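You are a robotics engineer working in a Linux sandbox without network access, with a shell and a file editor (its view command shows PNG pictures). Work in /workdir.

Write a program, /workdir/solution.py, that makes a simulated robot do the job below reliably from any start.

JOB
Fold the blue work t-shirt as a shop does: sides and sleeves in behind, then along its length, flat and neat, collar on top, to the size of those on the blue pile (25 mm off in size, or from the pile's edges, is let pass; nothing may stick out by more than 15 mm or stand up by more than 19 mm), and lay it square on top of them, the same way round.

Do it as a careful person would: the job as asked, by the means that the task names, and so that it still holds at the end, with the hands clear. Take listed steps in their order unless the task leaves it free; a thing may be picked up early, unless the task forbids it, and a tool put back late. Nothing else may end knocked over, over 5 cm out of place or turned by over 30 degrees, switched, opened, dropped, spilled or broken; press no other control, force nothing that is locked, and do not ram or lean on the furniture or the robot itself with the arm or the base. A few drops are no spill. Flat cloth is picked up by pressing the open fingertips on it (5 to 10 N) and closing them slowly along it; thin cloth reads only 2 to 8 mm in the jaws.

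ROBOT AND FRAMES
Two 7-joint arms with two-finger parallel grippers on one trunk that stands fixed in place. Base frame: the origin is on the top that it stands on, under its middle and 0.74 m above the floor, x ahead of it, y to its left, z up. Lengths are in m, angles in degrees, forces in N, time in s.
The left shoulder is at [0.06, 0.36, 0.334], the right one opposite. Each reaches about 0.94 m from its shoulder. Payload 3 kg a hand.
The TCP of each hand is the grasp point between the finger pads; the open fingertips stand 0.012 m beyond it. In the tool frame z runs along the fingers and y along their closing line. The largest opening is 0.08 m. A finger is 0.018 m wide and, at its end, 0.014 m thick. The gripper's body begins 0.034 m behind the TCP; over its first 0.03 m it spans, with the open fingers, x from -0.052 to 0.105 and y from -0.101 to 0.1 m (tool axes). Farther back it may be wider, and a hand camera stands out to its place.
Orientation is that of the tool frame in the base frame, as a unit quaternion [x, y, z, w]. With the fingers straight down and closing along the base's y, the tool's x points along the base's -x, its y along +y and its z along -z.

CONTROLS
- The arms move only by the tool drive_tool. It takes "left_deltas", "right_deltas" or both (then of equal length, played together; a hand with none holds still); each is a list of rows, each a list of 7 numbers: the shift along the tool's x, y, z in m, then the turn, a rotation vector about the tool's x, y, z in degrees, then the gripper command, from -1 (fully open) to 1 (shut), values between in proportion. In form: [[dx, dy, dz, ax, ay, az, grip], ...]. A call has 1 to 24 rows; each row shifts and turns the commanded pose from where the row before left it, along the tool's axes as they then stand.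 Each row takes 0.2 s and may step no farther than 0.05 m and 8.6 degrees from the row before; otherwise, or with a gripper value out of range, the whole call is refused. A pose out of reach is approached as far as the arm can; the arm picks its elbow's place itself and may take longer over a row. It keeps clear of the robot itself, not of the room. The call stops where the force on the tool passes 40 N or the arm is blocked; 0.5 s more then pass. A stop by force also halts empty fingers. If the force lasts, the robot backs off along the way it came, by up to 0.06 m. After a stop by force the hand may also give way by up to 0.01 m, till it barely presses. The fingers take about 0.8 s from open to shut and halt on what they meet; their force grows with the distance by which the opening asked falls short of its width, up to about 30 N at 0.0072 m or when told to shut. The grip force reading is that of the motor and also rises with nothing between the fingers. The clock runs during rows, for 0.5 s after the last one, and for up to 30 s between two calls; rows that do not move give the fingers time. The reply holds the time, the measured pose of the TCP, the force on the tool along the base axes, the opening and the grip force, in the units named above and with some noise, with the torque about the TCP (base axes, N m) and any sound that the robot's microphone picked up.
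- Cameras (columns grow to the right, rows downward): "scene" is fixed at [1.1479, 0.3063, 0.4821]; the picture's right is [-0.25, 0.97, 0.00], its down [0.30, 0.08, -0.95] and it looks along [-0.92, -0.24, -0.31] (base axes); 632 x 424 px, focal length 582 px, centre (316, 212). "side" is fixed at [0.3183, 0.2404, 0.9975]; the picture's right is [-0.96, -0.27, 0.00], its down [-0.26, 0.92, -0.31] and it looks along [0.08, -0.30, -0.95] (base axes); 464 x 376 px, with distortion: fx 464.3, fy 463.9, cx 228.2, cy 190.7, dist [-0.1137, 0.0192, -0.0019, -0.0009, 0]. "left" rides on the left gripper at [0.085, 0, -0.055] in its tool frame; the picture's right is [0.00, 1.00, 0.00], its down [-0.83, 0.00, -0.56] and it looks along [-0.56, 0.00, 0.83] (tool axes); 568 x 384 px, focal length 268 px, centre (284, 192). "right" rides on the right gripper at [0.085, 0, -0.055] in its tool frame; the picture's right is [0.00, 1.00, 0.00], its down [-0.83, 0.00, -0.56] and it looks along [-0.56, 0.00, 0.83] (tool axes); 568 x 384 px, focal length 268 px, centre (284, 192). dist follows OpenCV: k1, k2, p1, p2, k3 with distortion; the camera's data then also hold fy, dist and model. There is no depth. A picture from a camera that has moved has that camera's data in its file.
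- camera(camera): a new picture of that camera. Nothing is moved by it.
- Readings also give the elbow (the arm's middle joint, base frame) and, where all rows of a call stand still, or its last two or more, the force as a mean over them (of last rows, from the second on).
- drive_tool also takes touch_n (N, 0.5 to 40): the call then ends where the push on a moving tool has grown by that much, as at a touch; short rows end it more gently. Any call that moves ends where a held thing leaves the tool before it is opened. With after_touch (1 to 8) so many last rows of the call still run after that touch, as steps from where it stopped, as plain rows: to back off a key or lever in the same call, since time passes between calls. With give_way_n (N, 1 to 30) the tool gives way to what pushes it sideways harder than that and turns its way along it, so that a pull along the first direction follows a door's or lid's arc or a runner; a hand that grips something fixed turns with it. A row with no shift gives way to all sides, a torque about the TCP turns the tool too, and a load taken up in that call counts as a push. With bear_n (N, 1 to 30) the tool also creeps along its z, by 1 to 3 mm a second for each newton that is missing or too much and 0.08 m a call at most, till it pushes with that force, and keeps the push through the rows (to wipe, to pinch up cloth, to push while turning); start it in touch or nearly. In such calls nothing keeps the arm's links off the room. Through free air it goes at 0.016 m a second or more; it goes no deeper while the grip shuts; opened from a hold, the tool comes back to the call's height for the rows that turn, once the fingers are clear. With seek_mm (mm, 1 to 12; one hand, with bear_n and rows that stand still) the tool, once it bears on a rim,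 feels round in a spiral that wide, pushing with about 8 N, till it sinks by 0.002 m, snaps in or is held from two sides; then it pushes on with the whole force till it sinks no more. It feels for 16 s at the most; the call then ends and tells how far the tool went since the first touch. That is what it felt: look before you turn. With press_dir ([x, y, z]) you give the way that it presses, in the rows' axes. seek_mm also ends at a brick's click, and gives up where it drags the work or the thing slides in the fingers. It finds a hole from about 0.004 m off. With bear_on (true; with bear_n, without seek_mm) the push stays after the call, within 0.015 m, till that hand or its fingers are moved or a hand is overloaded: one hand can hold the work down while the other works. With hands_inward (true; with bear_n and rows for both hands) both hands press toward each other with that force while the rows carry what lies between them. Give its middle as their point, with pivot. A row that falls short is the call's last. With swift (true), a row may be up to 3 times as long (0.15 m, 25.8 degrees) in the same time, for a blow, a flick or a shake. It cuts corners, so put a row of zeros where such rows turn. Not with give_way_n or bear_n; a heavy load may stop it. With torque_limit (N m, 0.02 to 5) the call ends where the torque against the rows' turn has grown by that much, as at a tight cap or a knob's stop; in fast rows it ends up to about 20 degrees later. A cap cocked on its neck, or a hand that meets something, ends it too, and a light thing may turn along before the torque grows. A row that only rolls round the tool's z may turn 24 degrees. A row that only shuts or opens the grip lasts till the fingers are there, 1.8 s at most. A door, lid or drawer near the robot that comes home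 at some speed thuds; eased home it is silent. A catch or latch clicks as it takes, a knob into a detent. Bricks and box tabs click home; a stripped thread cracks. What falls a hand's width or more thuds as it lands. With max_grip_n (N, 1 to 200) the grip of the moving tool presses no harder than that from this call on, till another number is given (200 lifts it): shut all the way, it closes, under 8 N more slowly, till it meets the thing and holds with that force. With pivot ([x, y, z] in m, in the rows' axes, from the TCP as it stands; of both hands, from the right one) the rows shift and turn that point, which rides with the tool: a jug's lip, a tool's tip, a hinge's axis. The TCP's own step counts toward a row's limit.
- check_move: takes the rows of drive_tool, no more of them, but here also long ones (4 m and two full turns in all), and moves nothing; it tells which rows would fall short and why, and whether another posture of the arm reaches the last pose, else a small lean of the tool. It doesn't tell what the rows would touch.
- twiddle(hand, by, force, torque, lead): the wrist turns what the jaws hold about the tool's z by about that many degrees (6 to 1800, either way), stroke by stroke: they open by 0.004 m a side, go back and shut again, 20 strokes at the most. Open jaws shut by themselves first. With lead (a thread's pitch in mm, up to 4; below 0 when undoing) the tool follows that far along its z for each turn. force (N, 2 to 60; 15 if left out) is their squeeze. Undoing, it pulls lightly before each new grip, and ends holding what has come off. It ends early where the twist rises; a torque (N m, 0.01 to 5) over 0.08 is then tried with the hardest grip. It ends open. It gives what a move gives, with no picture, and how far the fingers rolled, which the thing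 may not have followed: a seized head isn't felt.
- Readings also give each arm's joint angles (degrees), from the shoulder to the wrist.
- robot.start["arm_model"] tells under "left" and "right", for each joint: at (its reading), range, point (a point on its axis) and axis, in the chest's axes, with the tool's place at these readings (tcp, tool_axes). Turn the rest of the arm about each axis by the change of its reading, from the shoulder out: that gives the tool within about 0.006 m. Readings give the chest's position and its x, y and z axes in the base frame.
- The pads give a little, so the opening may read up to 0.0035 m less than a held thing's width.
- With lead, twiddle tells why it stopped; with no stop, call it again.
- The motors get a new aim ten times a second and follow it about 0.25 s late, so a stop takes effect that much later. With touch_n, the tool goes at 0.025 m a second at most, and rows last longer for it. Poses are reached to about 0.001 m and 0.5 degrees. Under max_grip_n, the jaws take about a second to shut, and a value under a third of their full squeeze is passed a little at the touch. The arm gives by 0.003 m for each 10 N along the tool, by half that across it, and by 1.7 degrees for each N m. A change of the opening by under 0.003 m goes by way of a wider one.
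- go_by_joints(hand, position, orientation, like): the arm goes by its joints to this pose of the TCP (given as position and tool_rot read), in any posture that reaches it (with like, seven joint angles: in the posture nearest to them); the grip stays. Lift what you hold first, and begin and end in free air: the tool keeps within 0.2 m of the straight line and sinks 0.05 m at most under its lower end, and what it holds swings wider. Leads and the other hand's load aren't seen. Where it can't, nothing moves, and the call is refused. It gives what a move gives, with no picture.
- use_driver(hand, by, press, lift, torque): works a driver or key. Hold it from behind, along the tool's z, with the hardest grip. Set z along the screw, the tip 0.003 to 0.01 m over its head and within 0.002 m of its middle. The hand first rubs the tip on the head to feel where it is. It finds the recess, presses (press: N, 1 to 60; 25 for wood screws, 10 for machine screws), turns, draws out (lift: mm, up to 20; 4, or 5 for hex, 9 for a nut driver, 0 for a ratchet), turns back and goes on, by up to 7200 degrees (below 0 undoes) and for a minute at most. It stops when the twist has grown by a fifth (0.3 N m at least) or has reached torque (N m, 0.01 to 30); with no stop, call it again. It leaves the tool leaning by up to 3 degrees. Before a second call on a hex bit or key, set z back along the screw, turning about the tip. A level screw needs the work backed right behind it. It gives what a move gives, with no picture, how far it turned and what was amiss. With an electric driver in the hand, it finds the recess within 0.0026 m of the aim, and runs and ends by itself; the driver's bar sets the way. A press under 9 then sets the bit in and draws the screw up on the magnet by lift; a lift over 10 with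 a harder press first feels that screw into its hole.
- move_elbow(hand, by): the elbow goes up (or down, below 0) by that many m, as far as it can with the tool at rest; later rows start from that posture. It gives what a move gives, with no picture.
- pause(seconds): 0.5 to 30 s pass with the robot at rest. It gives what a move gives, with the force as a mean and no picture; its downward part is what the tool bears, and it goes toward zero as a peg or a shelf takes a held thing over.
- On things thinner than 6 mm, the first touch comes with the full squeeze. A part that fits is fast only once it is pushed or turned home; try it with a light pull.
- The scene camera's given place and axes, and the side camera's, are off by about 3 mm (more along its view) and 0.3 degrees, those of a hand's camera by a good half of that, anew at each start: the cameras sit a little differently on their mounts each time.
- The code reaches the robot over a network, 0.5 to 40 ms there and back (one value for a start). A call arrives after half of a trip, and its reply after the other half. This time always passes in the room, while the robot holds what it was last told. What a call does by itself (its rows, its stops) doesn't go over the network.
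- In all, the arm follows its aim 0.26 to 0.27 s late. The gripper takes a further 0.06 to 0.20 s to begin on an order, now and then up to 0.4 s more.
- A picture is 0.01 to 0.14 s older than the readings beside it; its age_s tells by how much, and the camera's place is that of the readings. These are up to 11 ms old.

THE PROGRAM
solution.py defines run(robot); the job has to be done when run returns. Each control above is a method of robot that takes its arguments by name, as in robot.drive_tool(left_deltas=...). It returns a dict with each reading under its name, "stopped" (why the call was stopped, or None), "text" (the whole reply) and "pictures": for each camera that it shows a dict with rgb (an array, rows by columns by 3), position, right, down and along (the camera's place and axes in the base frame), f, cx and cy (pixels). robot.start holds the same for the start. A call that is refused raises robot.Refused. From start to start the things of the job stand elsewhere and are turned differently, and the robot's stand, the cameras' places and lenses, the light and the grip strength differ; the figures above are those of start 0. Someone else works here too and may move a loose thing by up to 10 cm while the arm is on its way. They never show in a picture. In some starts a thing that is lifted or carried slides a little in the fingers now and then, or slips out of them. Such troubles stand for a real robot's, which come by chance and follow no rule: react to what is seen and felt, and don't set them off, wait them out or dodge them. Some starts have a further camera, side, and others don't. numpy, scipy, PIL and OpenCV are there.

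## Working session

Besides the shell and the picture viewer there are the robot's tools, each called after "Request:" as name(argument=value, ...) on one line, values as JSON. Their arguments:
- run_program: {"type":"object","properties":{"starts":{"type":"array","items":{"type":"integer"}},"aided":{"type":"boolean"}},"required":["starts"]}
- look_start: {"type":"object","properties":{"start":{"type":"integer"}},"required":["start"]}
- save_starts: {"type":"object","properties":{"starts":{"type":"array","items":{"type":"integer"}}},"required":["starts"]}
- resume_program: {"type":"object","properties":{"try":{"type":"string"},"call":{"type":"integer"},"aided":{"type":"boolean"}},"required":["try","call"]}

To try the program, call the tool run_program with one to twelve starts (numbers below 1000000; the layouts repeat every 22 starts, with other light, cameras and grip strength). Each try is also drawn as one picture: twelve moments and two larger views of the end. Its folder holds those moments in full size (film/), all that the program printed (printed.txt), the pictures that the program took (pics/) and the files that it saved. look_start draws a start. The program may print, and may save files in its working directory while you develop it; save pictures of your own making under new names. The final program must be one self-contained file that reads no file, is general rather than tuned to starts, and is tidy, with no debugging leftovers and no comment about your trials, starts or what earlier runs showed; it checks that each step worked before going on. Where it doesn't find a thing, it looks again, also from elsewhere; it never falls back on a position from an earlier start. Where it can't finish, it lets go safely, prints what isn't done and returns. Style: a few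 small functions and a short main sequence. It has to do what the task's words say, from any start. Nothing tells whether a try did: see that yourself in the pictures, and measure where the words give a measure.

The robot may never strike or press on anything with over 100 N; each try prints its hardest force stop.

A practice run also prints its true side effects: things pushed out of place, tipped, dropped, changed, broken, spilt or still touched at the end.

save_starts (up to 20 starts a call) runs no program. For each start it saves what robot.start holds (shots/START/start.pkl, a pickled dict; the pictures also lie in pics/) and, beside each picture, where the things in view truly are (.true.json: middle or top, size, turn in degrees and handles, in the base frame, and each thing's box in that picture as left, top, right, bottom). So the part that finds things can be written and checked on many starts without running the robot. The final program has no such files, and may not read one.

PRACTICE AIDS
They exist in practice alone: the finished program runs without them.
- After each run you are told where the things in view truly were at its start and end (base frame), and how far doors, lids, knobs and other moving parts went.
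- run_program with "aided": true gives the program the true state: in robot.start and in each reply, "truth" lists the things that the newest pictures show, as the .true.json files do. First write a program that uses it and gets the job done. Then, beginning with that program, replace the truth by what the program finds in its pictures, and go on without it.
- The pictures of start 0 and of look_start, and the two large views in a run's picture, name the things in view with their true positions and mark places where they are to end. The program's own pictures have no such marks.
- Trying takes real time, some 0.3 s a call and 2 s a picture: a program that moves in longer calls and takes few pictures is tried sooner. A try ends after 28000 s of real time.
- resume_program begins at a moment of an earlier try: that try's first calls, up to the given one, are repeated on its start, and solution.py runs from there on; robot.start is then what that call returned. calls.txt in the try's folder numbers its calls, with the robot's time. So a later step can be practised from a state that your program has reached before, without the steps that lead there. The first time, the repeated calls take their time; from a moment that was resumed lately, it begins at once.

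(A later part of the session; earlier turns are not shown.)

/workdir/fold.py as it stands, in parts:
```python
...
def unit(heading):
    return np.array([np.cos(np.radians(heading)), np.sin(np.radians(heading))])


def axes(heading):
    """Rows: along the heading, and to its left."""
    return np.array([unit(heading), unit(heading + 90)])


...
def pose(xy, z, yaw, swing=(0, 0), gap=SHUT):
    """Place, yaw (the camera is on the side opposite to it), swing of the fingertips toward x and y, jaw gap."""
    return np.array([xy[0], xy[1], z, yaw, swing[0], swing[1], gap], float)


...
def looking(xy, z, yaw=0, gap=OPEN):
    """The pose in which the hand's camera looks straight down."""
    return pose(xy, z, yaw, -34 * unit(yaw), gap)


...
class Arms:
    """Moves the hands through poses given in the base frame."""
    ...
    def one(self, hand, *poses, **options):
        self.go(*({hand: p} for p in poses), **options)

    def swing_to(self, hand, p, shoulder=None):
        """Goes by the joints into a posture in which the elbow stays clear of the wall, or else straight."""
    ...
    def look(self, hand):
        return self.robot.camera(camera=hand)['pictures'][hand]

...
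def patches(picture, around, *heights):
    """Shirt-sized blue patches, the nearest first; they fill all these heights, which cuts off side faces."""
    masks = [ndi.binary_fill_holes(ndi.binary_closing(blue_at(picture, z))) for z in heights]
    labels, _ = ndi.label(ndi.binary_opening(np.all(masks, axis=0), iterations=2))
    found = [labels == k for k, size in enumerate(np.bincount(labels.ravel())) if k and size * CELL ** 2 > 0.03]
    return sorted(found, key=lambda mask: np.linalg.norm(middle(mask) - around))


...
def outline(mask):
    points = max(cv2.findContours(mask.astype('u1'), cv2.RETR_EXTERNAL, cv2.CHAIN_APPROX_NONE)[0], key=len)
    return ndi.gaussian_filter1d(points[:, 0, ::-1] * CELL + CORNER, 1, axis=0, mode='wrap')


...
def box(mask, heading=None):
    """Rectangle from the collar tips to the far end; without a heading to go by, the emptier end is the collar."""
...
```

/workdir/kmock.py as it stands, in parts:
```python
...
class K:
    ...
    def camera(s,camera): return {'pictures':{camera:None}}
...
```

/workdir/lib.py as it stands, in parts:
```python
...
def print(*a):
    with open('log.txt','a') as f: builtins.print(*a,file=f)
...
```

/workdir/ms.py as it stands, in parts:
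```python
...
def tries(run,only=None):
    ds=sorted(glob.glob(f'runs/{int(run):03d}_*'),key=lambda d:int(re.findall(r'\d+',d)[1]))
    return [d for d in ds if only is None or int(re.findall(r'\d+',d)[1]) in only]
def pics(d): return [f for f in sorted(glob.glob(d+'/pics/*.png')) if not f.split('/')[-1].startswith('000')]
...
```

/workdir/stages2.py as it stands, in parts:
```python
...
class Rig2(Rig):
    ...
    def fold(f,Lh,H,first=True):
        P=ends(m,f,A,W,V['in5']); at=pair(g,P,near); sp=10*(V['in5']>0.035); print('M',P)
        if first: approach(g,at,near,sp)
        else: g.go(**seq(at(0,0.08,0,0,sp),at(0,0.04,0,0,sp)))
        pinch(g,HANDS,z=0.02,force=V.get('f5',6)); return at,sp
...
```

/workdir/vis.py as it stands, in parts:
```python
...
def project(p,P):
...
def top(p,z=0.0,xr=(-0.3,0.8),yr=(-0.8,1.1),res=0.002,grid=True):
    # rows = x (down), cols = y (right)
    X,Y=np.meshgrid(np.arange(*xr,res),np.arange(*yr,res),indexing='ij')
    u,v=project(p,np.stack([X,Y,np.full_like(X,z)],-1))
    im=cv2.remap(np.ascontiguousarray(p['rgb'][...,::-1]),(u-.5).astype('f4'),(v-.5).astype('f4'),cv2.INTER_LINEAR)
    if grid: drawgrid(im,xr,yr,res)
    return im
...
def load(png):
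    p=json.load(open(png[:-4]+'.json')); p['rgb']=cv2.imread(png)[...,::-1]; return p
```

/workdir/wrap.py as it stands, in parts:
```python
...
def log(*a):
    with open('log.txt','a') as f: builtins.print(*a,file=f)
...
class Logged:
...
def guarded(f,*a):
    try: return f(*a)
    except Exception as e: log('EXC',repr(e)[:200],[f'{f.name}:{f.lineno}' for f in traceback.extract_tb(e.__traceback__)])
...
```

View /workdir/pics/s.png

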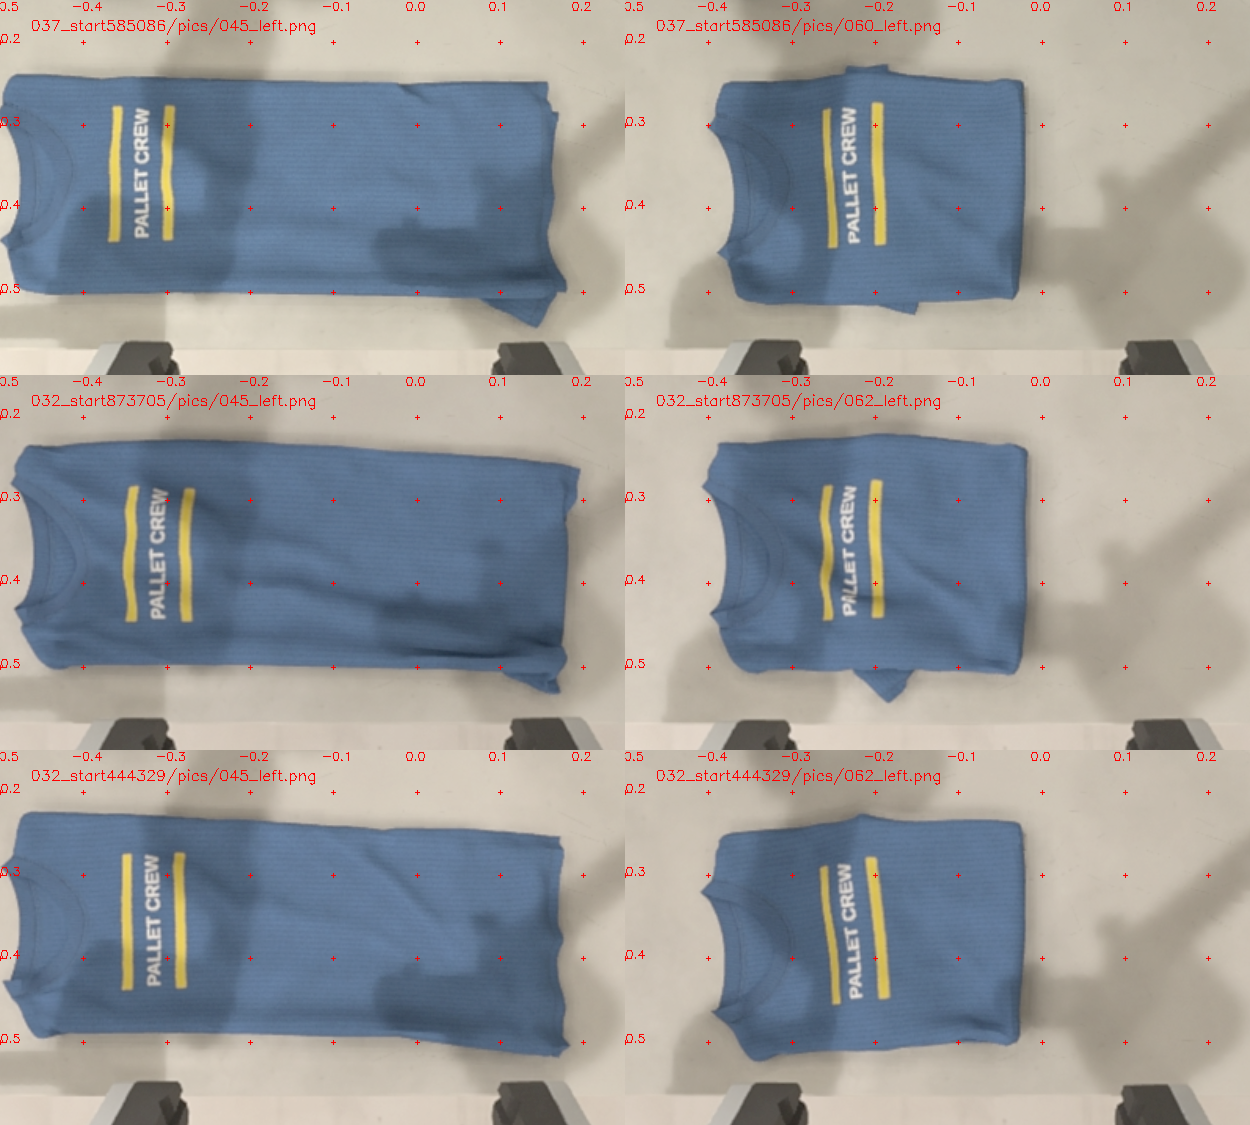

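```bash
cd /workdir && cat > ear.py <<'EOF'
import numpy as np,vis,ms,fold,cv2,sys
def ears(b):
    along,across=((fold.outline(b.mask)-b.centre)@fold.axes(b.heading).T).T
    r=[]
    for s in (1,-1):
        on=(s*across>b.width/2-0.03)&(abs(along-0.02)<b.length/2-0.05)
        a,c=along[on],s*across[on]
        keep=np.ones(len(a),bool)
        for _ in range(4):
            out=c-np.polyval(np.polyfit(a[keep],c[keep],1),a); keep=out<0.003
        r.append((round(out.max()*1e3),round(a[out.argmax()]*1e3)))
    return r
out=[]
for run in range(29,38):
  for d in ms.tries(run):
    P=[f for f in ms.pics(d) if 'left' in f]
    for f in P[:12]:
        p=vis.load(f)
        if abs(p['position'][1]+0.09)>0.02 or p['position'][2]<0.35: continue
        m=fold.patches(p,fold.WORK,0.01)
        if not m: continue
        b=fold.box(m[0],90)
        if not 0.3<b.length<0.45: continue
        e=ears(b); out.append((max(e)[0],e,d[5:],f)); break
out.sort(reverse=True); print(len(out))
for o in out[:16]: print(o[:3])
print(np.percentile([o[0] for o in out],[10,50,75,90]))
ims=[]
for a,e,d,f in out[:12]:
    im=vis.top(vis.load(f),0.01,(0.18,0.56),(-0.45,0.03),0.0012); im=(255*(im/255.)**0.65).astype('u1'); cv2.putText(im,f'{d} {e}',(30,30),0,.45,(0,0,255),1); ims.append(im)
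cv2.imwrite('pics/s.png',np.vstack([np.hstack(ims[i:i+4]) for i in range(0,12,4)]))
EOF
python ear.py
```

```text
108
(37, [(9, 24), (37, 31)], '032_start873705')
(20, [(20, 4), (2, -32)], '037_start673765')
(19, [(2, 14), (19, -3)], '029_start21')
(18, [(18, 15), (14, 49)], '037_start585086')
(18, [(8, 4), (18, -8)], '037_start583698')
(16, [(8, 36), (16, 15)], '030_start648105')
(16, [(8, 4), (16, 10)], '036_start623500')
(16, [(3, 17), (16, 7)], '034_start332820')
(14, [(14, 34), (5, -4)], '035_start24034')
(14, [(14, 6), (6, -1)], '033_start749403')
(14, [(4, 20), (14, 13)], '034_start95295')
(13, [(13, 35), (2, -118)], '029_start12')
(13, [(13, 3), (5, 13)], '029_start9')
(13, [(13, 1), (6, 160)], '032_start444329')
(12, [(12, 25), (3, 3)], '030_start302756')
(12, [(0, 143), (12, -1)], '031_start2')
[ 5.   7.   9.  13.3]
```

View /workdir/pics/s.png

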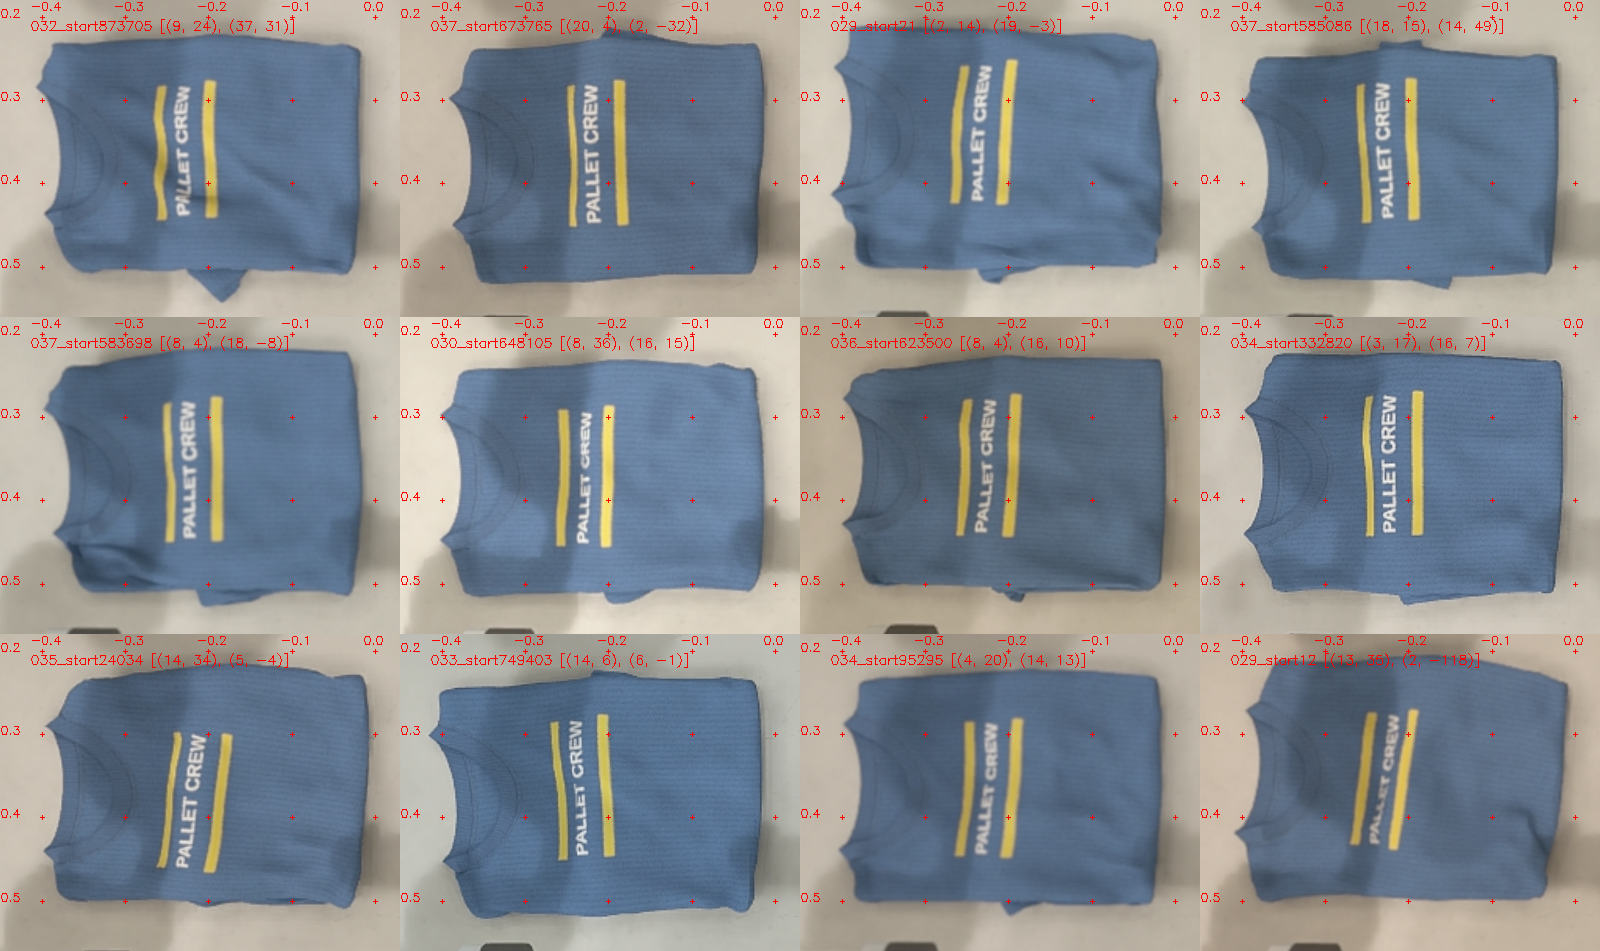

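```bash
cd /workdir && cat > ear2.py <<'EOF'
"""ear2.py RUN...: how far cloth pokes out of the straight sides of the finished stack (two check pictures and the last picture)"""
import numpy as np,vis,ms,fold,cv2,sys,json
def ears(b):
    along,across=((fold.outline(b.mask)-b.centre)@fold.axes(b.heading).T).T
    r=[]
    for s in (1,-1):
        on=(s*across>b.width/2-0.03)&(abs(along-0.02)<b.length/2-0.05)
        a,c=along[on],s*across[on]
        keep=np.ones(len(a),bool)
        for _ in range(4):
            out=c-np.polyval(np.polyfit(a[keep],c[keep],1),a); keep=out<0.003
        r.append(round(out.max()*1e3))
    return r
out=[]
for run in sys.argv[1:]:
  for d in ms.tries(run):
    P=[f for f in ms.pics(d) if 'scene' not in f]; pos=[np.array(json.load(open(f[:-4]+'.json'))['position']) for f in P]
    k=[i for i in range(len(P)-1) if np.linalg.norm(pos[i+1]-pos[i]-[0,0.1,0])<0.006 and abs(pos[i][1]-0.15)<0.01]
    if not k: continue
    k=k[0]; pk=fold.box(fold.patches(vis.load(P[k-1]),fold.WORK,0.01)[0],90)
    b=fold.box(fold.patches(vis.load(P[k+1]),[0.37,0.2],0.046)[0],90)
    F=vis.load(P[-1]); f=fold.box(fold.patches(F,[0.27,0.63],0.046)[0],0)
    out.append((max(ears(b)+ears(f)),d[5:],ears(pk),ears(b),ears(f),P[k+1],P[-1],b.centre,f.centre))
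out.sort(key=lambda o:-o[0])
for o in out: print(o[:5])
ims=[]
for o in out[:6]:
    for f,c in ((o[5],o[7]),(o[6],o[8])):
        im=vis.top(vis.load(f),0.046,(c[0]-0.21,c[0]+0.21),(c[1]-0.21,c[1]+0.21),0.00105)[:400,:400]; im=(255*(im/255.)**0.6).astype('u1'); cv2.putText(im,f'{o[1]} {o[3]} {o[4]}',(30,30),0,.45,(0,0,255),1); ims.append(im)
while len(ims)%4: ims.append(0*ims[0])
cv2.imwrite('pics/s.png',np.vstack([np.hstack(ims[i:i+4]) for i in range(0,len(ims),4)]))
EOF
python ear2.py 36 37
```

```text
(18, '037_start585086', [18, 14], [2, 18], [2, 15])
(14, '036_start623500', [7, 16], [2, 14], [1, 13])
(12, '037_start853720', [9, 2], [3, 3], [8, 12])
(11, '036_start858396', [4, 6], [7, 11], [3, 9])
(11, '037_start673765', [20, 2], [3, 0], [11, 9])
(9, '037_start649520', [7, 4], [2, 1], [2, 9])
(8, '036_start633892', [5, 6], [3, 2], [2, 8])
(8, '037_start583698', [8, 18], [8, 1], [2, 3])
(8, '037_start827687', [5, 2], [2, 8], [2, 3])
(7, '036_start205797', [6, 4], [2, 0], [2, 7])
(7, '036_start268463', [7, 3], [2, 7], [2, 4])
(7, '036_start969884', [4, 6], [3, 7], [3, 4])
(6, '036_start310745', [4, 5], [3, 6], [3, 3])
(6, '036_start851016', [8, 3], [2, 2], [6, 3])
(6, '036_start894799', [8, 8], [3, 2], [2, 6])
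(6, '037_start479645', [7, 3], [6, 2], [2, 3])
(5, '037_start282721', [4, 4], [2, 1], [5, 3])
(4, '036_start19406', [5, 6], [2, 3], [1, 4])
(4, '036_start571037', [2, 6], [2, 4], [1, 2])
(4, '037_start205271', [8, 3], [4, 3], [2, 3])
(3, '036_start717323', [6, 3], [3, 2], [3, 2])
(3, '037_start228082', [9, 7], [2, 2], [2, 3])
(3, '037_start342016', [8, 2], [2, 1], [3, 2])
(3, '037_start499055', [8, 6], [2, 3], [1, 3])
```

View /workdir/pics/s.png

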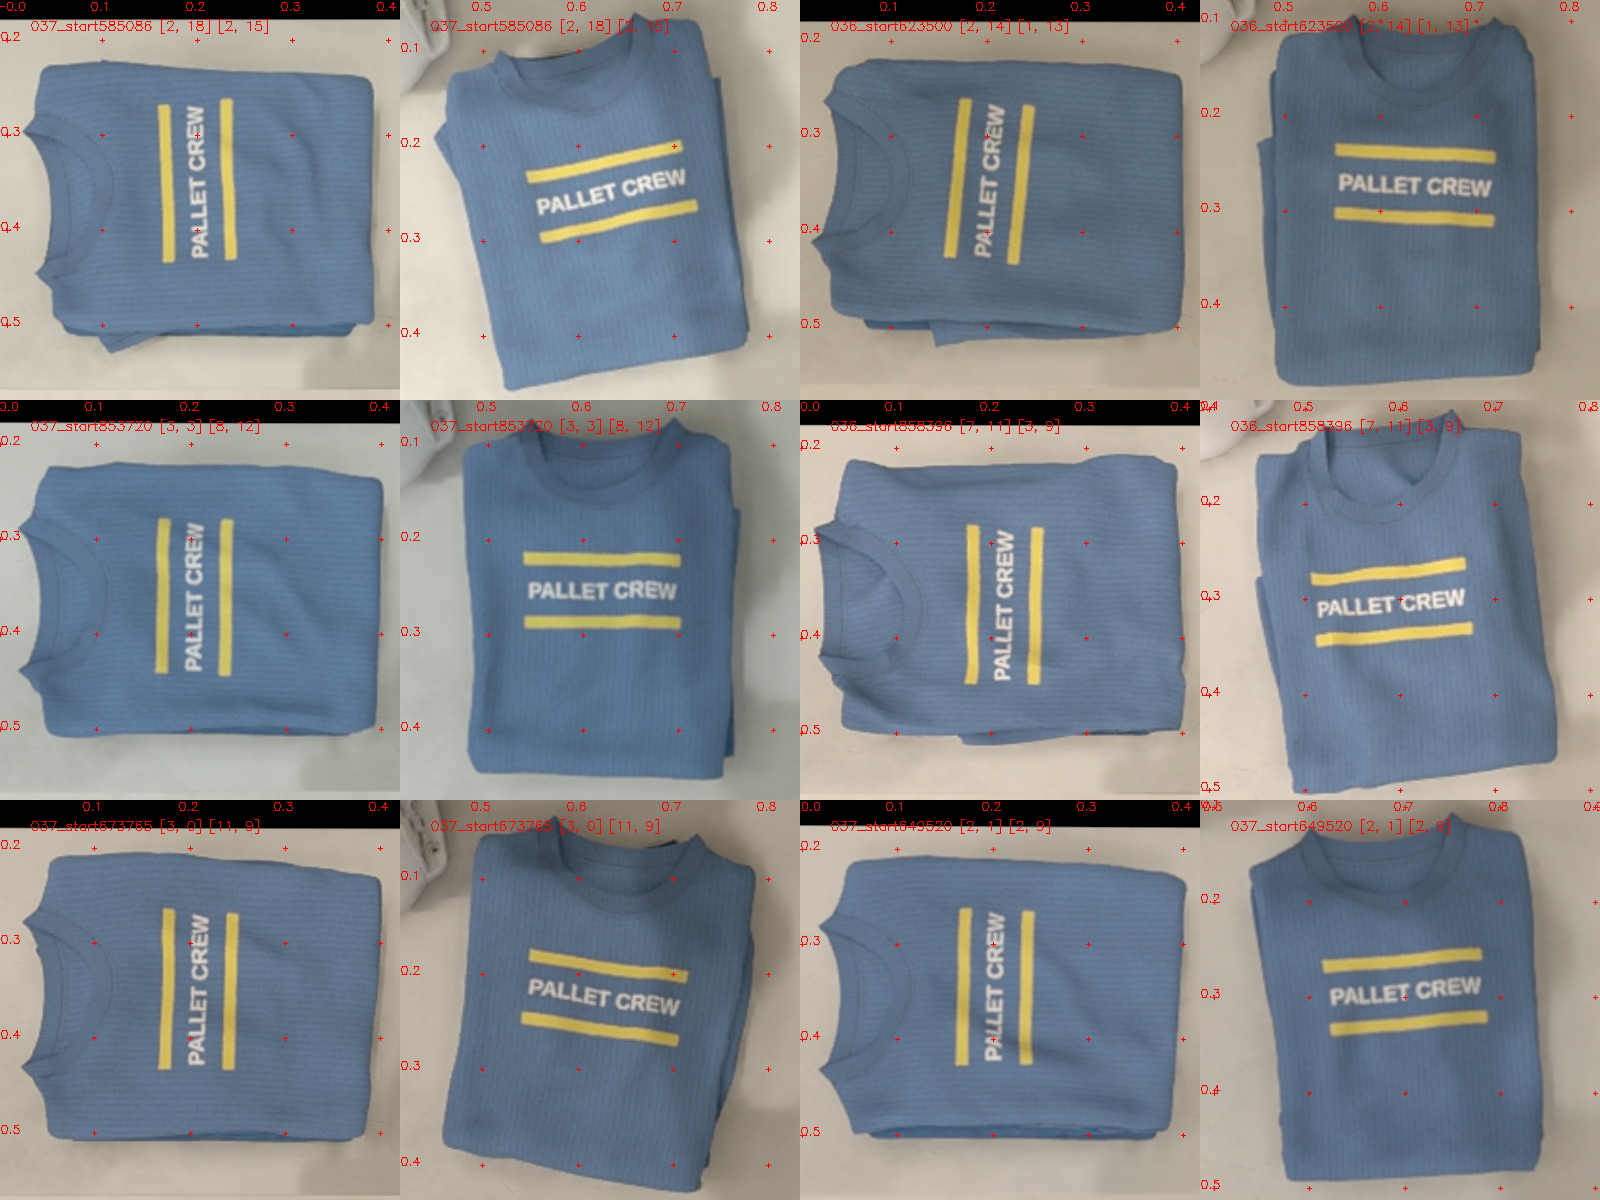

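```bash
cd /workdir && for d in 036_start623500 037_start585086 032_start873705 036_start858396; do echo $d; grep camera runs/$d/calls.txt | tr '\n' ';'; echo; done
cat > e.py <<'EOF'
import vis,numpy as np,ms,fold,json
for d in ['runs/036_start623500','runs/037_start585086','runs/032_start873705','runs/036_start858396']:
    P=[f for f in ms.pics(d) if 'scene' not in f]; pos=[np.array(json.load(open(f[:-4]+'.json'))['position']) for f in P]
    k=[i for i in range(len(P)-1) if np.linalg.norm(pos[i+1]-pos[i]-[0,0.1,0])<0.006 and abs(pos[i][1]-0.15)<0.01]
    print(d,k,[np.round(p,2).tolist() for p in pos[7:]])
    if not k: continue
    k=k[0]; slab=fold.box(fold.patches(vis.load(P[k-2]),[0.37,0.2],0.01,0.029)[0],90); print(np.round(slab.centre,4),round(slab.heading,2),slab.length,slab.width)
    h=fold.box(fold.patches(vis.load(P[0]),[0.27,0.63],0.01,0.029)[0]); print(h[:4])
EOF
python e.py; cat exp29.py | head -8
```

```text
036_start623500
2 2.1 s camera;5 6.2 s camera;11 17.2 s camera;14 23.5 s camera;15 23.5 s camera;24 45.5 s camera;38 81.0 s camera;49 111.9 s camera;51 114.8 s camera;53 117.6 s camera;60 135.8 s camera;67 155.7 s camera;76 182.9 s camera;78 184.7 s camera;103 235.8 s camera;105 237.0 s camera;107 238.0 s camera;116 265.4 s camera;123 283.5 s camera;131 304.5 s camera;
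037_start585086
2 2.4 s camera;5 6.6 s camera;11 18.3 s camera;14 25.1 s camera;15 25.1 s camera;24 44.8 s camera;34 70.0 s camera;45 97.5 s camera;47 100.4 s camera;49 103.1 s camera;56 120.8 s camera;64 142.3 s camera;73 169.3 s camera;75 171.6 s camera;100 224.3 s camera;102 226.1 s camera;104 227.9 s camera;113 255.4 s camera;121 275.2 s camera;129 296.2 s camera;
032_start873705
2 2.3 s camera;5 6.3 s camera;11 17.8 s camera;14 24.2 s camera;15 24.3 s camera;24 45.9 s camera;34 69.9 s camera;36 71.4 s camera;47 101.6 s camera;49 103.0 s camera;51 105.4 s camera;53 108.2 s camera;59 123.1 s camera;66 139.0 s camera;80 167.2 s camera;87 183.4 s camera;94 197.7 s camera;101 214.9 s camera;102 215.0 s camera;110 238.1 s camera;117 257.6 s camera;132 286.1 s camera;140 307.4 s camera;147 325.2 s camera;155 348.1 s camera;156 348.1 s camera;164 366.7 s camera;171 382.7 s camera;186 408.8 s camera;193 427.9 s camera;200 442.6 s camera;207 460.0 s camera;208 460.0 s camera;215 478.0 s camera;222 494.4 s camera;237 518.4 s camera;244 535.7 s camera;251 550.3 s camera;258 568.0 s camera;259 568.1 s camera;266 585.8 s camera;273 601.9 s camera;287 625.1 s camera;294 641.9 s camera;301 656.2 s camera;308 673.6 s camera;309 673.6 s camera;317 696.7 s camera;324 716.0 s camera;339 745.2 s camera;347 766.5 s camera;354 784.3 s camera;362 807.0 s camera;363 807.0 s camera;370 824.8 s camera;377 840.9 s camera;392 865.0 s camera;399 882.3 s camera;406 897.2 s camera;413 914.7 s camera;414 914.7 s camera;421 932.5 s camera;428 948.6 s camera;443 973.1 s camera;450 990.8 s camera;457 1005.4 s camera;464 1023.0 s camera;465 1023.0 s camera;472 1040.8 s camera;479 1057.1 s camera;494 1081.0 s camera;508 1102.8 s camera;515 1122.1 s camera;522 1136.4 s camera;529 1155.1 s camera;530 1155.2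 s camera;538 1178.5 s camera;545 1197.7 s camera;560 1226.6 s camera;568 1248.6 s camera;575 1266.4 s camera;583 1288.9 s camera;584 1288.9 s camera;591 1306.9 s camera;598 1323.2 s camera;613 1347.5 s camera;620 1364.9 s camera;627 1379.7 s camera;634 1397.1 s camera;635 1397.1 s camera;642 1415.0 s camera;649 1431.1 s camera;663 1453.7 s camera;670 1470.1 s camera;677 1484.8 s camera;684 1503.7 s camera;685 1503.7 s camera;692 1521.4 s camera;699 1537.8 s camera;713 1560.4 s camera;720 1576.7 s camera;727 1591.2 s camera;734 1608.4 s camera;735 1608.5 s camera;743 1631.6 s camera;750 1650.8 s camera;765 1680.5 s camera;773 1703.6 s camera;780 1721.4 s camera;788 1744.5 s camera;789 1744.5 s camera;796 1762.5 s camera;803 1779.0 s camera;818 1803.8 s camera;825 1822.1 s camera;832 1836.7 s camera;839 1854.2 s camera;840 1854.2 s camera;847 1872.0 s camera;854 1888.2 s camera;868 1910.8 s camera;875 1927.1 s camera;882 1941.7 s camera;889 1959.6 s camera;890 1959.6 s camera;897 1977.4 s camera;904 1993.8 s camera;918 2017.0 s camera;932 2039.0 s camera;939 2058.1 s camera;946 2072.5 s camera;953 2091.2 s camera;954 2091.3 s camera;962 2114.6 s camera;969 2134.0 s camera;984 2162.0 s camera;992 2183.3 s camera;999 2201.2 s camera;1007 2224.0 s camera;1008 2224.1 s camera;1015 2241.9 s camera;1022 2258.2 s camera;1037 2284.3 s camera;1044 2303.2 s camera;1051 2317.8 s camera;1058 2335.4 s camera;1059 2335.4 s camera;1066 2353.3 s camera;1073 2369.5 s camera;1088 2393.8 s camera;1095 2411.3 s camera;1102 2426.1 s camera;1109 2443.6 s camera;1110 2443.7 s camera;1118 2462.3 s camera;1125 2478.5 s camera;1139 2501.7 s camera;1146 2518.4 s camera;1153 2532.8 s camera;1160 2551.5 s camera;1161 2551.6 s camera;1169 2574.9 s camera;1176 2594.3 s camera;1191 2622.0 s camera;1198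 2642.4 s camera;1205 2660.2 s camera;1213 2682.9 s camera;1214 2683.0 s camera;1221 2700.9 s camera;1228 2718.7 s camera;1243 2743.5 s camera;1250 2761.5 s camera;1257 2776.2 s camera;1264 2793.5 s camera;1265 2793.6 s camera;1272 2811.6 s camera;1279 2827.8 s camera;1294 2852.2 s camera;1301 2869.6 s camera;1308 2884.2 s camera;1315 2903.3 s camera;1316 2903.3 s camera;1323 2921.2 s camera;1330 2937.5 s camera;1345 2962.3 s camera;1352 2979.9 s camera;1359 2994.6 s camera;1366 3012.1 s camera;1368 3013.5 s camera;1370 3014.8 s camera;
036_start858396
2 2.2 s camera;5 6.3 s camera;11 18.6 s camera;14 24.9 s camera;15 24.9 s camera;24 46.9 s camera;34 74.8 s camera;45 105.7 s camera;47 108.5 s camera;49 111.3 s camera;56 129.5 s camera;63 149.6 s camera;72 177.0 s camera;74 178.7 s camera;99 232.6 s camera;101 233.7 s camera;103 234.8 s camera;112 262.7 s camera;119 280.8 s camera;127 302.1 s camera;
runs/036_start623500 [14] [[0.41, -0.09, 0.51], [0.38, 0.63, 0.57], [0.4, 0.51, 0.22], [0.28, 0.72, 0.57], [0.47, 0.72, 0.57], [0.46, 0.21, 0.58], [0.41, -0.09, 0.51], [0.51, 0.15, 0.51], [0.51, 0.25, 0.51], [0.45, 0.21, 0.57], [0.48, 0.72, 0.57], [0.28, 0.72, 0.57], [0.4, 0.63, 0.57]]
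[0.3639 0.2139] 89.24 0.3522696605283218 0.2743419836395461
(array([0.28739113, 0.62594781]), np.float64(2.146340444266451), np.float64(0.35112505651159576), np.float64(0.27457630862508225))
runs/037_start585086 [14] [[0.41, -0.09, 0.51], [0.36, 0.61, 0.57], [0.37, 0.51, 0.22], [0.28, 0.72, 0.57], [0.47, 0.72, 0.57], [0.47, 0.2, 0.57], [0.41, -0.09, 0.51], [0.51, 0.15, 0.51], [0.51, 0.25, 0.51], [0.46, 0.2, 0.57], [0.48, 0.72, 0.57], [0.28, 0.72, 0.57], [0.37, 0.63, 0.57]]
[0.3713 0.2002] 89.69 0.3518192752333439 0.2742620254864387
(array([0.26522846, 0.61314064]), np.float64(12.011764432806068), np.float64(0.3495680304526024), np.float64(0.2753096016461494))
runs/032_start873705 [] [[0.41, 0.01, 0.52], [0.41, -0.09, 0.51], [0.41, 0.01, 0.51], [0.39, 0.6, 0.57], [0.41, 0.45, 0.23], [0.31, 0.72, 0.57], [0.47, 0.72, 0.57], [0.46, 0.21, 0.57], [0.48, 0.72, 0.57], [0.31, 0.72, 0.57], [0.4, 0.6, 0.57], [0.4, 0.6, 0.57], [0.31, 0.72, 0.57], [0.47, 0.72, 0.57], [0.46, 0.21, 0.57], [0.46, 0.21, 0.57], [0.48, 0.72, 0.57], [0.31, 0.72, 0.57], [0.39, 0.6, 0.57], [0.4, 0.6, 0.57], [0.31, 0.72, 0.57], [0.47, 0.72, 0.57], [0.46, 0.21, 0.57], [0.48, 0.72, 0.57], [0.31, 0.72, 0.57], [0.48, 0.72, 0.57], [0.4, 0.6, 0.57], [0.4, 0.6, 0.57], [0.31, 0.72, 0.57], [0.47, 0.72, 0.57], [0.46, 0.21, 0.57], [0.48, 0.72, 0.57], [0.31, 0.72, 0.57], [0.4, 0.6, 0.57], [0.4, 0.6, 0.57], [0.31, 0.72, 0.57], [0.47, 0.72, 0.57], [0.31, 0.72, 0.57], [0.46, 0.21, 0.57], [0.48, 0.72, 0.57], [0.31, 0.72, 0.57], [0.4, 0.6, 0.57], [0.4, 0.6, 0.57], [0.31, 0.72, 0.57], [0.47, 0.72, 0.57], [0.46, 0.21, 0.57], [0.48, 0.72, 0.57], [0.31, 0.72, 0.57], [0.39, 0.6, 0.57], [0.39, 0.6, 0.57], [0.4, 0.6, 0.57], [0.31, 0.72, 0.57], [0.4, 0.6, 0.57], [0.46, 0.72, 0.57], [0.46, 0.21, 0.57], [0.48, 0.72, 0.57], [0.31, 0.72,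 0.57], [0.39, 0.6, 0.57], [0.39, 0.6, 0.57], [0.31, 0.72, 0.57], [0.46, 0.72, 0.57], [0.46, 0.21, 0.57], [0.48, 0.72, 0.57], [0.31, 0.72, 0.57], [0.39, 0.6, 0.57], [0.39, 0.6, 0.57], [0.31, 0.72, 0.57], [0.31, 0.72, 0.57], [0.47, 0.72, 0.57], [0.46, 0.21, 0.57], [0.48, 0.72, 0.57], [0.31, 0.72, 0.57], [0.39, 0.6, 0.57], [0.39, 0.64, 0.51], [0.4, 0.54, 0.51], [0.47, 0.72, 0.57], [0.46, 0.21, 0.57], [0.48, 0.72, 0.57], [0.31, 0.72, 0.57], [0.39, 0.6, 0.57], [0.4, 0.6, 0.57], [0.31, 0.72, 0.57], [0.47, 0.72, 0.57], [0.46, 0.21, 0.57], [0.48, 0.72, 0.57], [0.31, 0.72, 0.57], [0.4, 0.6, 0.57], [0.4, 0.6, 0.57], [0.31, 0.72, 0.57], [0.47, 0.72, 0.57], [0.46, 0.21, 0.57], [0.48, 0.72, 0.57], [0.31, 0.72, 0.57], [0.39, 0.6, 0.57], [0.39, 0.6, 0.57], [0.31, 0.72, 0.57], [0.47, 0.72, 0.57], [0.46, 0.21, 0.57], [0.48, 0.72, 0.57], [0.31, 0.72, 0.57], [0.4, 0.6, 0.57], [0.4, 0.6, 0.57], [0.31, 0.72, 0.57], [0.46, 0.72, 0.57], [0.46, 0.21, 0.57], [0.48, 0.72, 0.57], [0.31, 0.72, 0.57], [0.4, 0.6, 0.57], [0.4, 0.6, 0.57], [0.31, 0.72, 0.57], [0.47, 0.72, 0.57], [0.46, 0.21, 0.57], [0.48, 0.72, 0.57], [0.31, 0.72, 0.57], [0.39, 0.6, 0.57], [0.39, 0.6, 0.57], [0.31, 0.72, 0.57], [0.47, 0.72, 0.57], [0.46, 0.21, 0.57], [0.48, 0.72, 0.57], [0.31, 0.72, 0.57], [0.4, 0.6, 0.57], [0.4, 0.6, 0.57], [0.31, 0.72, 0.57], [0.47, 0.72, 0.57], [0.46, 0.21, 0.57], [0.46, 0.21, 0.57], [0.48, 0.72, 0.57], [0.31, 0.72, 0.57], [0.39, 0.6, 0.57], [0.39, 0.6, 0.57], [0.3, 0.72, 0.57], [0.46, 0.72, 0.57], [0.46, 0.21, 0.57], [0.48, 0.72, 0.57], [0.31, 0.72, 0.57], [0.39, 0.6, 0.57], [0.4, 0.6, 0.57], [0.31, 0.72, 0.57], [0.47, 0.72, 0.57], [0.46, 0.21, 0.57], [0.48, 0.72, 0.57], [0.31, 0.72, 0.57], [0.4, 0.6, 0.57], [0.4, 0.6, 0.57], [0.31, 0.72, 0.57], [0.47, 0.72, 0.57], [0.46, 0.21, 0.57], [0.48, 0.72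, 0.57], [0.31, 0.72, 0.57], [0.4, 0.6, 0.57], [0.4, 0.6, 0.57], [0.31, 0.72, 0.57], [0.47, 0.72, 0.57], [0.46, 0.21, 0.57], [0.48, 0.72, 0.57], [0.31, 0.72, 0.57], [0.4, 0.6, 0.57], [0.4, 0.6, 0.57], [0.31, 0.72, 0.57], [0.47, 0.72, 0.57], [0.46, 0.21, 0.57], [0.48, 0.72, 0.57], [0.31, 0.72, 0.57], [0.4, 0.6, 0.57], [0.4, 0.6, 0.57], [0.31, 0.72, 0.57], [0.47, 0.72, 0.57], [0.46, 0.21, 0.57], [0.48, 0.72, 0.57], [0.31, 0.72, 0.57], [0.4, 0.6, 0.57], [0.4, 0.6, 0.57], [0.31, 0.72, 0.57], [0.47, 0.72, 0.57], [0.46, 0.21, 0.57], [0.48, 0.72, 0.57], [0.3, 0.72, 0.57], [0.39, 0.6, 0.57], [0.39, 0.6, 0.57], [0.31, 0.72, 0.57], [0.47, 0.72, 0.57], [0.46, 0.21, 0.57]]
runs/036_start858396 [14] [[0.41, -0.09, 0.51], [0.4, 0.6, 0.57], [0.41, 0.49, 0.22], [0.28, 0.72, 0.57], [0.46, 0.72, 0.57], [0.45, 0.2, 0.57], [0.41, -0.09, 0.51], [0.51, 0.15, 0.51], [0.51, 0.25, 0.51], [0.45, 0.21, 0.57], [0.48, 0.72, 0.57], [0.28, 0.72, 0.57], [0.42, 0.6, 0.57]]
[0.3581 0.2086] 89.82 0.3510413098843667 0.27566420713538964
(array([0.30704234, 0.60403709]), np.float64(6.599707643054457), np.float64(0.3512736354009931), np.float64(0.2750759897118023))
import sys; sys.path.insert(0,'/workdir')
from wrap import *
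import fold
from fold import HANDS,SIDE,WORK,pose,looking,SHUT
def job(robot):
    import pickle; robot.start=dict(robot.start); robot.start.setdefault('arm_model',pickle.load(open('/workdir/shots/0/start.pkl','rb'))['arm_model'])
    arms=fold.Arms(robot); reach={h:arms.place(h)[2] for h in HANDS}; log(arms.place('left'),arms.place('right'),robot.start['left_width'],robot.start['right_width'])
    near, yaw = {'left': 0.22, 'right': 0.2}, {'left': -90, 'right': 180}
```

```bash
cd /workdir && cat > exp30.py <<'EOF'
import sys; sys.path.insert(0,'/workdir')
from wrap import *
import fold
from fold import *
CENTRE,HEADING=np.array([0.3713,0.2002]),89.7
def job(robot):
    import pickle; robot.start=dict(robot.start); robot.start.setdefault('arm_model',pickle.load(open('/workdir/shots/0/start.pkl','rb'))['arm_model'])
    arms=fold.Arms(robot); arms.aim['left']=looking([0.55,0.25],0.42)
    A=axes(HEADING)
    def see():
        arms.swing_to('left',looking([0.55,0.15],0.42)); m=patches(arms.look('left'),CENTRE,0.043)[0]; robot.camera(camera='scene')
        q=(outline(m)-CENTRE)@A.T; tip=q[q[:,1].argmin()]; log('tip',tip,'beyond',-tip[1]-0.143); return tip
    tip=see()
    def at(out,z,lean,gap=0.02): return pose(CENTRE+np.array([tip[0]+0.012,-0.143-out])@A,z,HEADING-90,lean*unit(HEADING+90),gap)
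    arms.swing_to('left',at(0.06,0.13,5))
    arms.one('left',at(0.055,0.041,5),step=0.03); arms.one('left',at(0.011,0.041,5),step=0.005); arms.look('left'); arms.one('left',at(0.04,0.045,5),at(0.05,0.13,5),step=0.02)
    see()
    arms.swing_to('left',at(0.06,0.13,20))
    arms.one('left',at(0.05,0.041,20),step=0.03); arms.one('left',at(0.016,0.043,20),at(0.014,0.055,20),at(-0.004,0.055,20),step=0.005); arms.look('left'); arms.one('left',at(0.04,0.058,20),at(0.05,0.13,20),step=0.02)
    see()
def run(robot): guarded(job,Logged(robot))
EOF
cp exp30.py solution.py
```

```text
(no output)
```

Request:
resume_program(try="037_start585086", call=104)

```text
start 585086: the program ran to its end; ended at 254 s after 19 calls; force stops 0; side effects: crew pile was pushed out of place; picture: runs/041_start585086/film.png
truly, at the start (base frame, m): blue work t-shirt middle [0.363, 0.077, 0.016], its own corners (two of the hem, then the upper outer ends) [[0.437, -0.176, 0.002], [0.339, 0.266, 0.002], [0.38, 0.271, 0.029], [0.291, -0.112, 0.001]], the middle of its top edge [0.161, 0.142, 0.002], 45% lying open; folded work t-shirt middle [0.257, 0.614, 0.029], turned 102.0 degrees; folded work t-shirt middle [0.244, 0.6, 0.009], turned 99.0 degrees
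truly, at the end (base frame, m): blue work t-shirt middle [0.367, 0.219, 0.051], its own corners (two of the hem, then the upper outer ends) [[0.51, 0.107, 0.048], [0.333, 0.095, 0.047], [0.445, 0.124, 0.058], [0.31, 0.163, 0.053]], the middle of its top edge [0.365, 0.046, 0.041], 28% lying open; folded work t-shirt middle [0.368, 0.2, 0.029], turned 180.0 degrees
```

```bash
cd /workdir && cp final_037.py solution.py && cut -c1-170 runs/041_start585086/log.txt && cat > e.py <<'EOF'
import vis,cv2,numpy as np,ms,sys
d=sys.argv[1]; P=ms.pics(d); top=[];sc=[];near=[]
for f in P:
    p=vis.load(f)
    if 'scene' in f:
        u,v=vis.project(p,np.array([0.5,0.15,0.04])); u,v=int(u),int(v); sc.append(cv2.resize(cv2.imread(f)[v-60:v+50,u-110:u+110],(500,250),interpolation=cv2.INTER_CUBIC))
    elif p['position'][2]>0.4: top.append(vis.top(p,0.046,(0.19,0.57),(-0.03,0.45),0.00096)[:395,:500])
    else: near.append(cv2.resize(cv2.imread(f),(500,338)))
n=len(top)
while len(near)<n: near.insert(0,np.zeros((338,500,3),'u1'))
im=np.vstack([np.hstack(r[:n]) for r in (top,sc,near)]); cv2.imwrite('pics/s.png',(255*(im/255.)**0.6).astype('u1'))
EOF
python e.py runs/041_start585086
```

```text
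[1 2s 229.8]  J l[0.55,0.15,0.421] F w79.5 q[18,18,1,80,11,114,20]
  pic 0 left 
  pic 1 scene 
tip [-0.087 -0.154] beyond 0.011431864520653673
[4 7s 232.3]  J l[0.574,0.124,0.13] F w79.5 q[23,22,1,120,2,42,22]
[5 9s 234.1]   l[0.568,0.124,0.042] F w20.1 q[23,32,1,120,3,32,22]
[6 21s 236.8]   l[0.525,0.123,0.042] F w20.1 q[25,28,2,129,3,28,24]
  pic 2 left 
[8 29s 239.8]   l[0.564,0.124,0.129] F w20.1 q[23,21,1,122,2,41,23]
[9 31s 242.3]  J l[0.55,0.15,0.42] F w20.1 q[17,18,2,81,11,114,21]
  pic 3 left 
  pic 4 scene 
tip [-0.083 -0.149] beyond 0.006129698552479468
[12 34s 244.3]  J l[0.574,0.124,0.13] F w20.1 q[22,28,1,108,8,63,18]
[13 35s 245.9]   l[0.564,0.123,0.041] F w20.1 q[22,37,1,109,9,53,17]
[14 47s 249.5]   l[0.51,0.124,0.055] F w20.1 q[23,29,2,121,10,48,18]
  pic 5 left 
[16 55s 251.7]   l[0.564,0.123,0.13] F w20.1 q[22,27,2,110,8,62,18]
[17 56s 253.6]  J l[0.55,0.15,0.42] F w20.1 q[17,17,2,81,11,114,20]
  pic 6 left 
  pic 7 scene 
tip [-0.085 -0.147] beyond 0.003905706170135387Traceback (most recent call last):
  File "/workdir/e.py", line 11, in <module>
    im=np.vstack([np.hstack(r[:n]) for r in (top,sc,near)]); cv2.imwrite('pics/s.png',(255*(im/255.)**0.6).astype('u1'))
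    return _nx.concatenate(arrs, 0, dtype=dtype, casting=casting)
           ~~~~~~~~~~~~~~~^^^^^^^^^^^^^^^^^^^^^^^^^^^^^^^^^^^^^^^
ValueError: all the input array dimensions except for the concatenation axis must match exactly, but along dimension 1, the array at index 0 has size 2000 and the array at index 1 has size 1500
```

View /workdir/pics/s.png

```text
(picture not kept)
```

```bash
cd /workdir && ls runs/041_start585086/pics/*.png && sed -i 's/^n=len(top)/top=top[-len(sc):]; n=len(top)/' e.py && python e.py runs/041_start585086 && cp pics/s.png pics/t41.png
```

```text
runs/041_start585086/pics/136_left.png
runs/041_start585086/pics/138_left.png
runs/041_start585086/pics/139_scene.png
runs/041_start585086/pics/143_left.png
runs/041_start585086/pics/147_left.png
runs/041_start585086/pics/148_scene.png
runs/041_start585086/pics/152_left.png
runs/041_start585086/pics/155_left.png
runs/041_start585086/pics/156_scene.png
```

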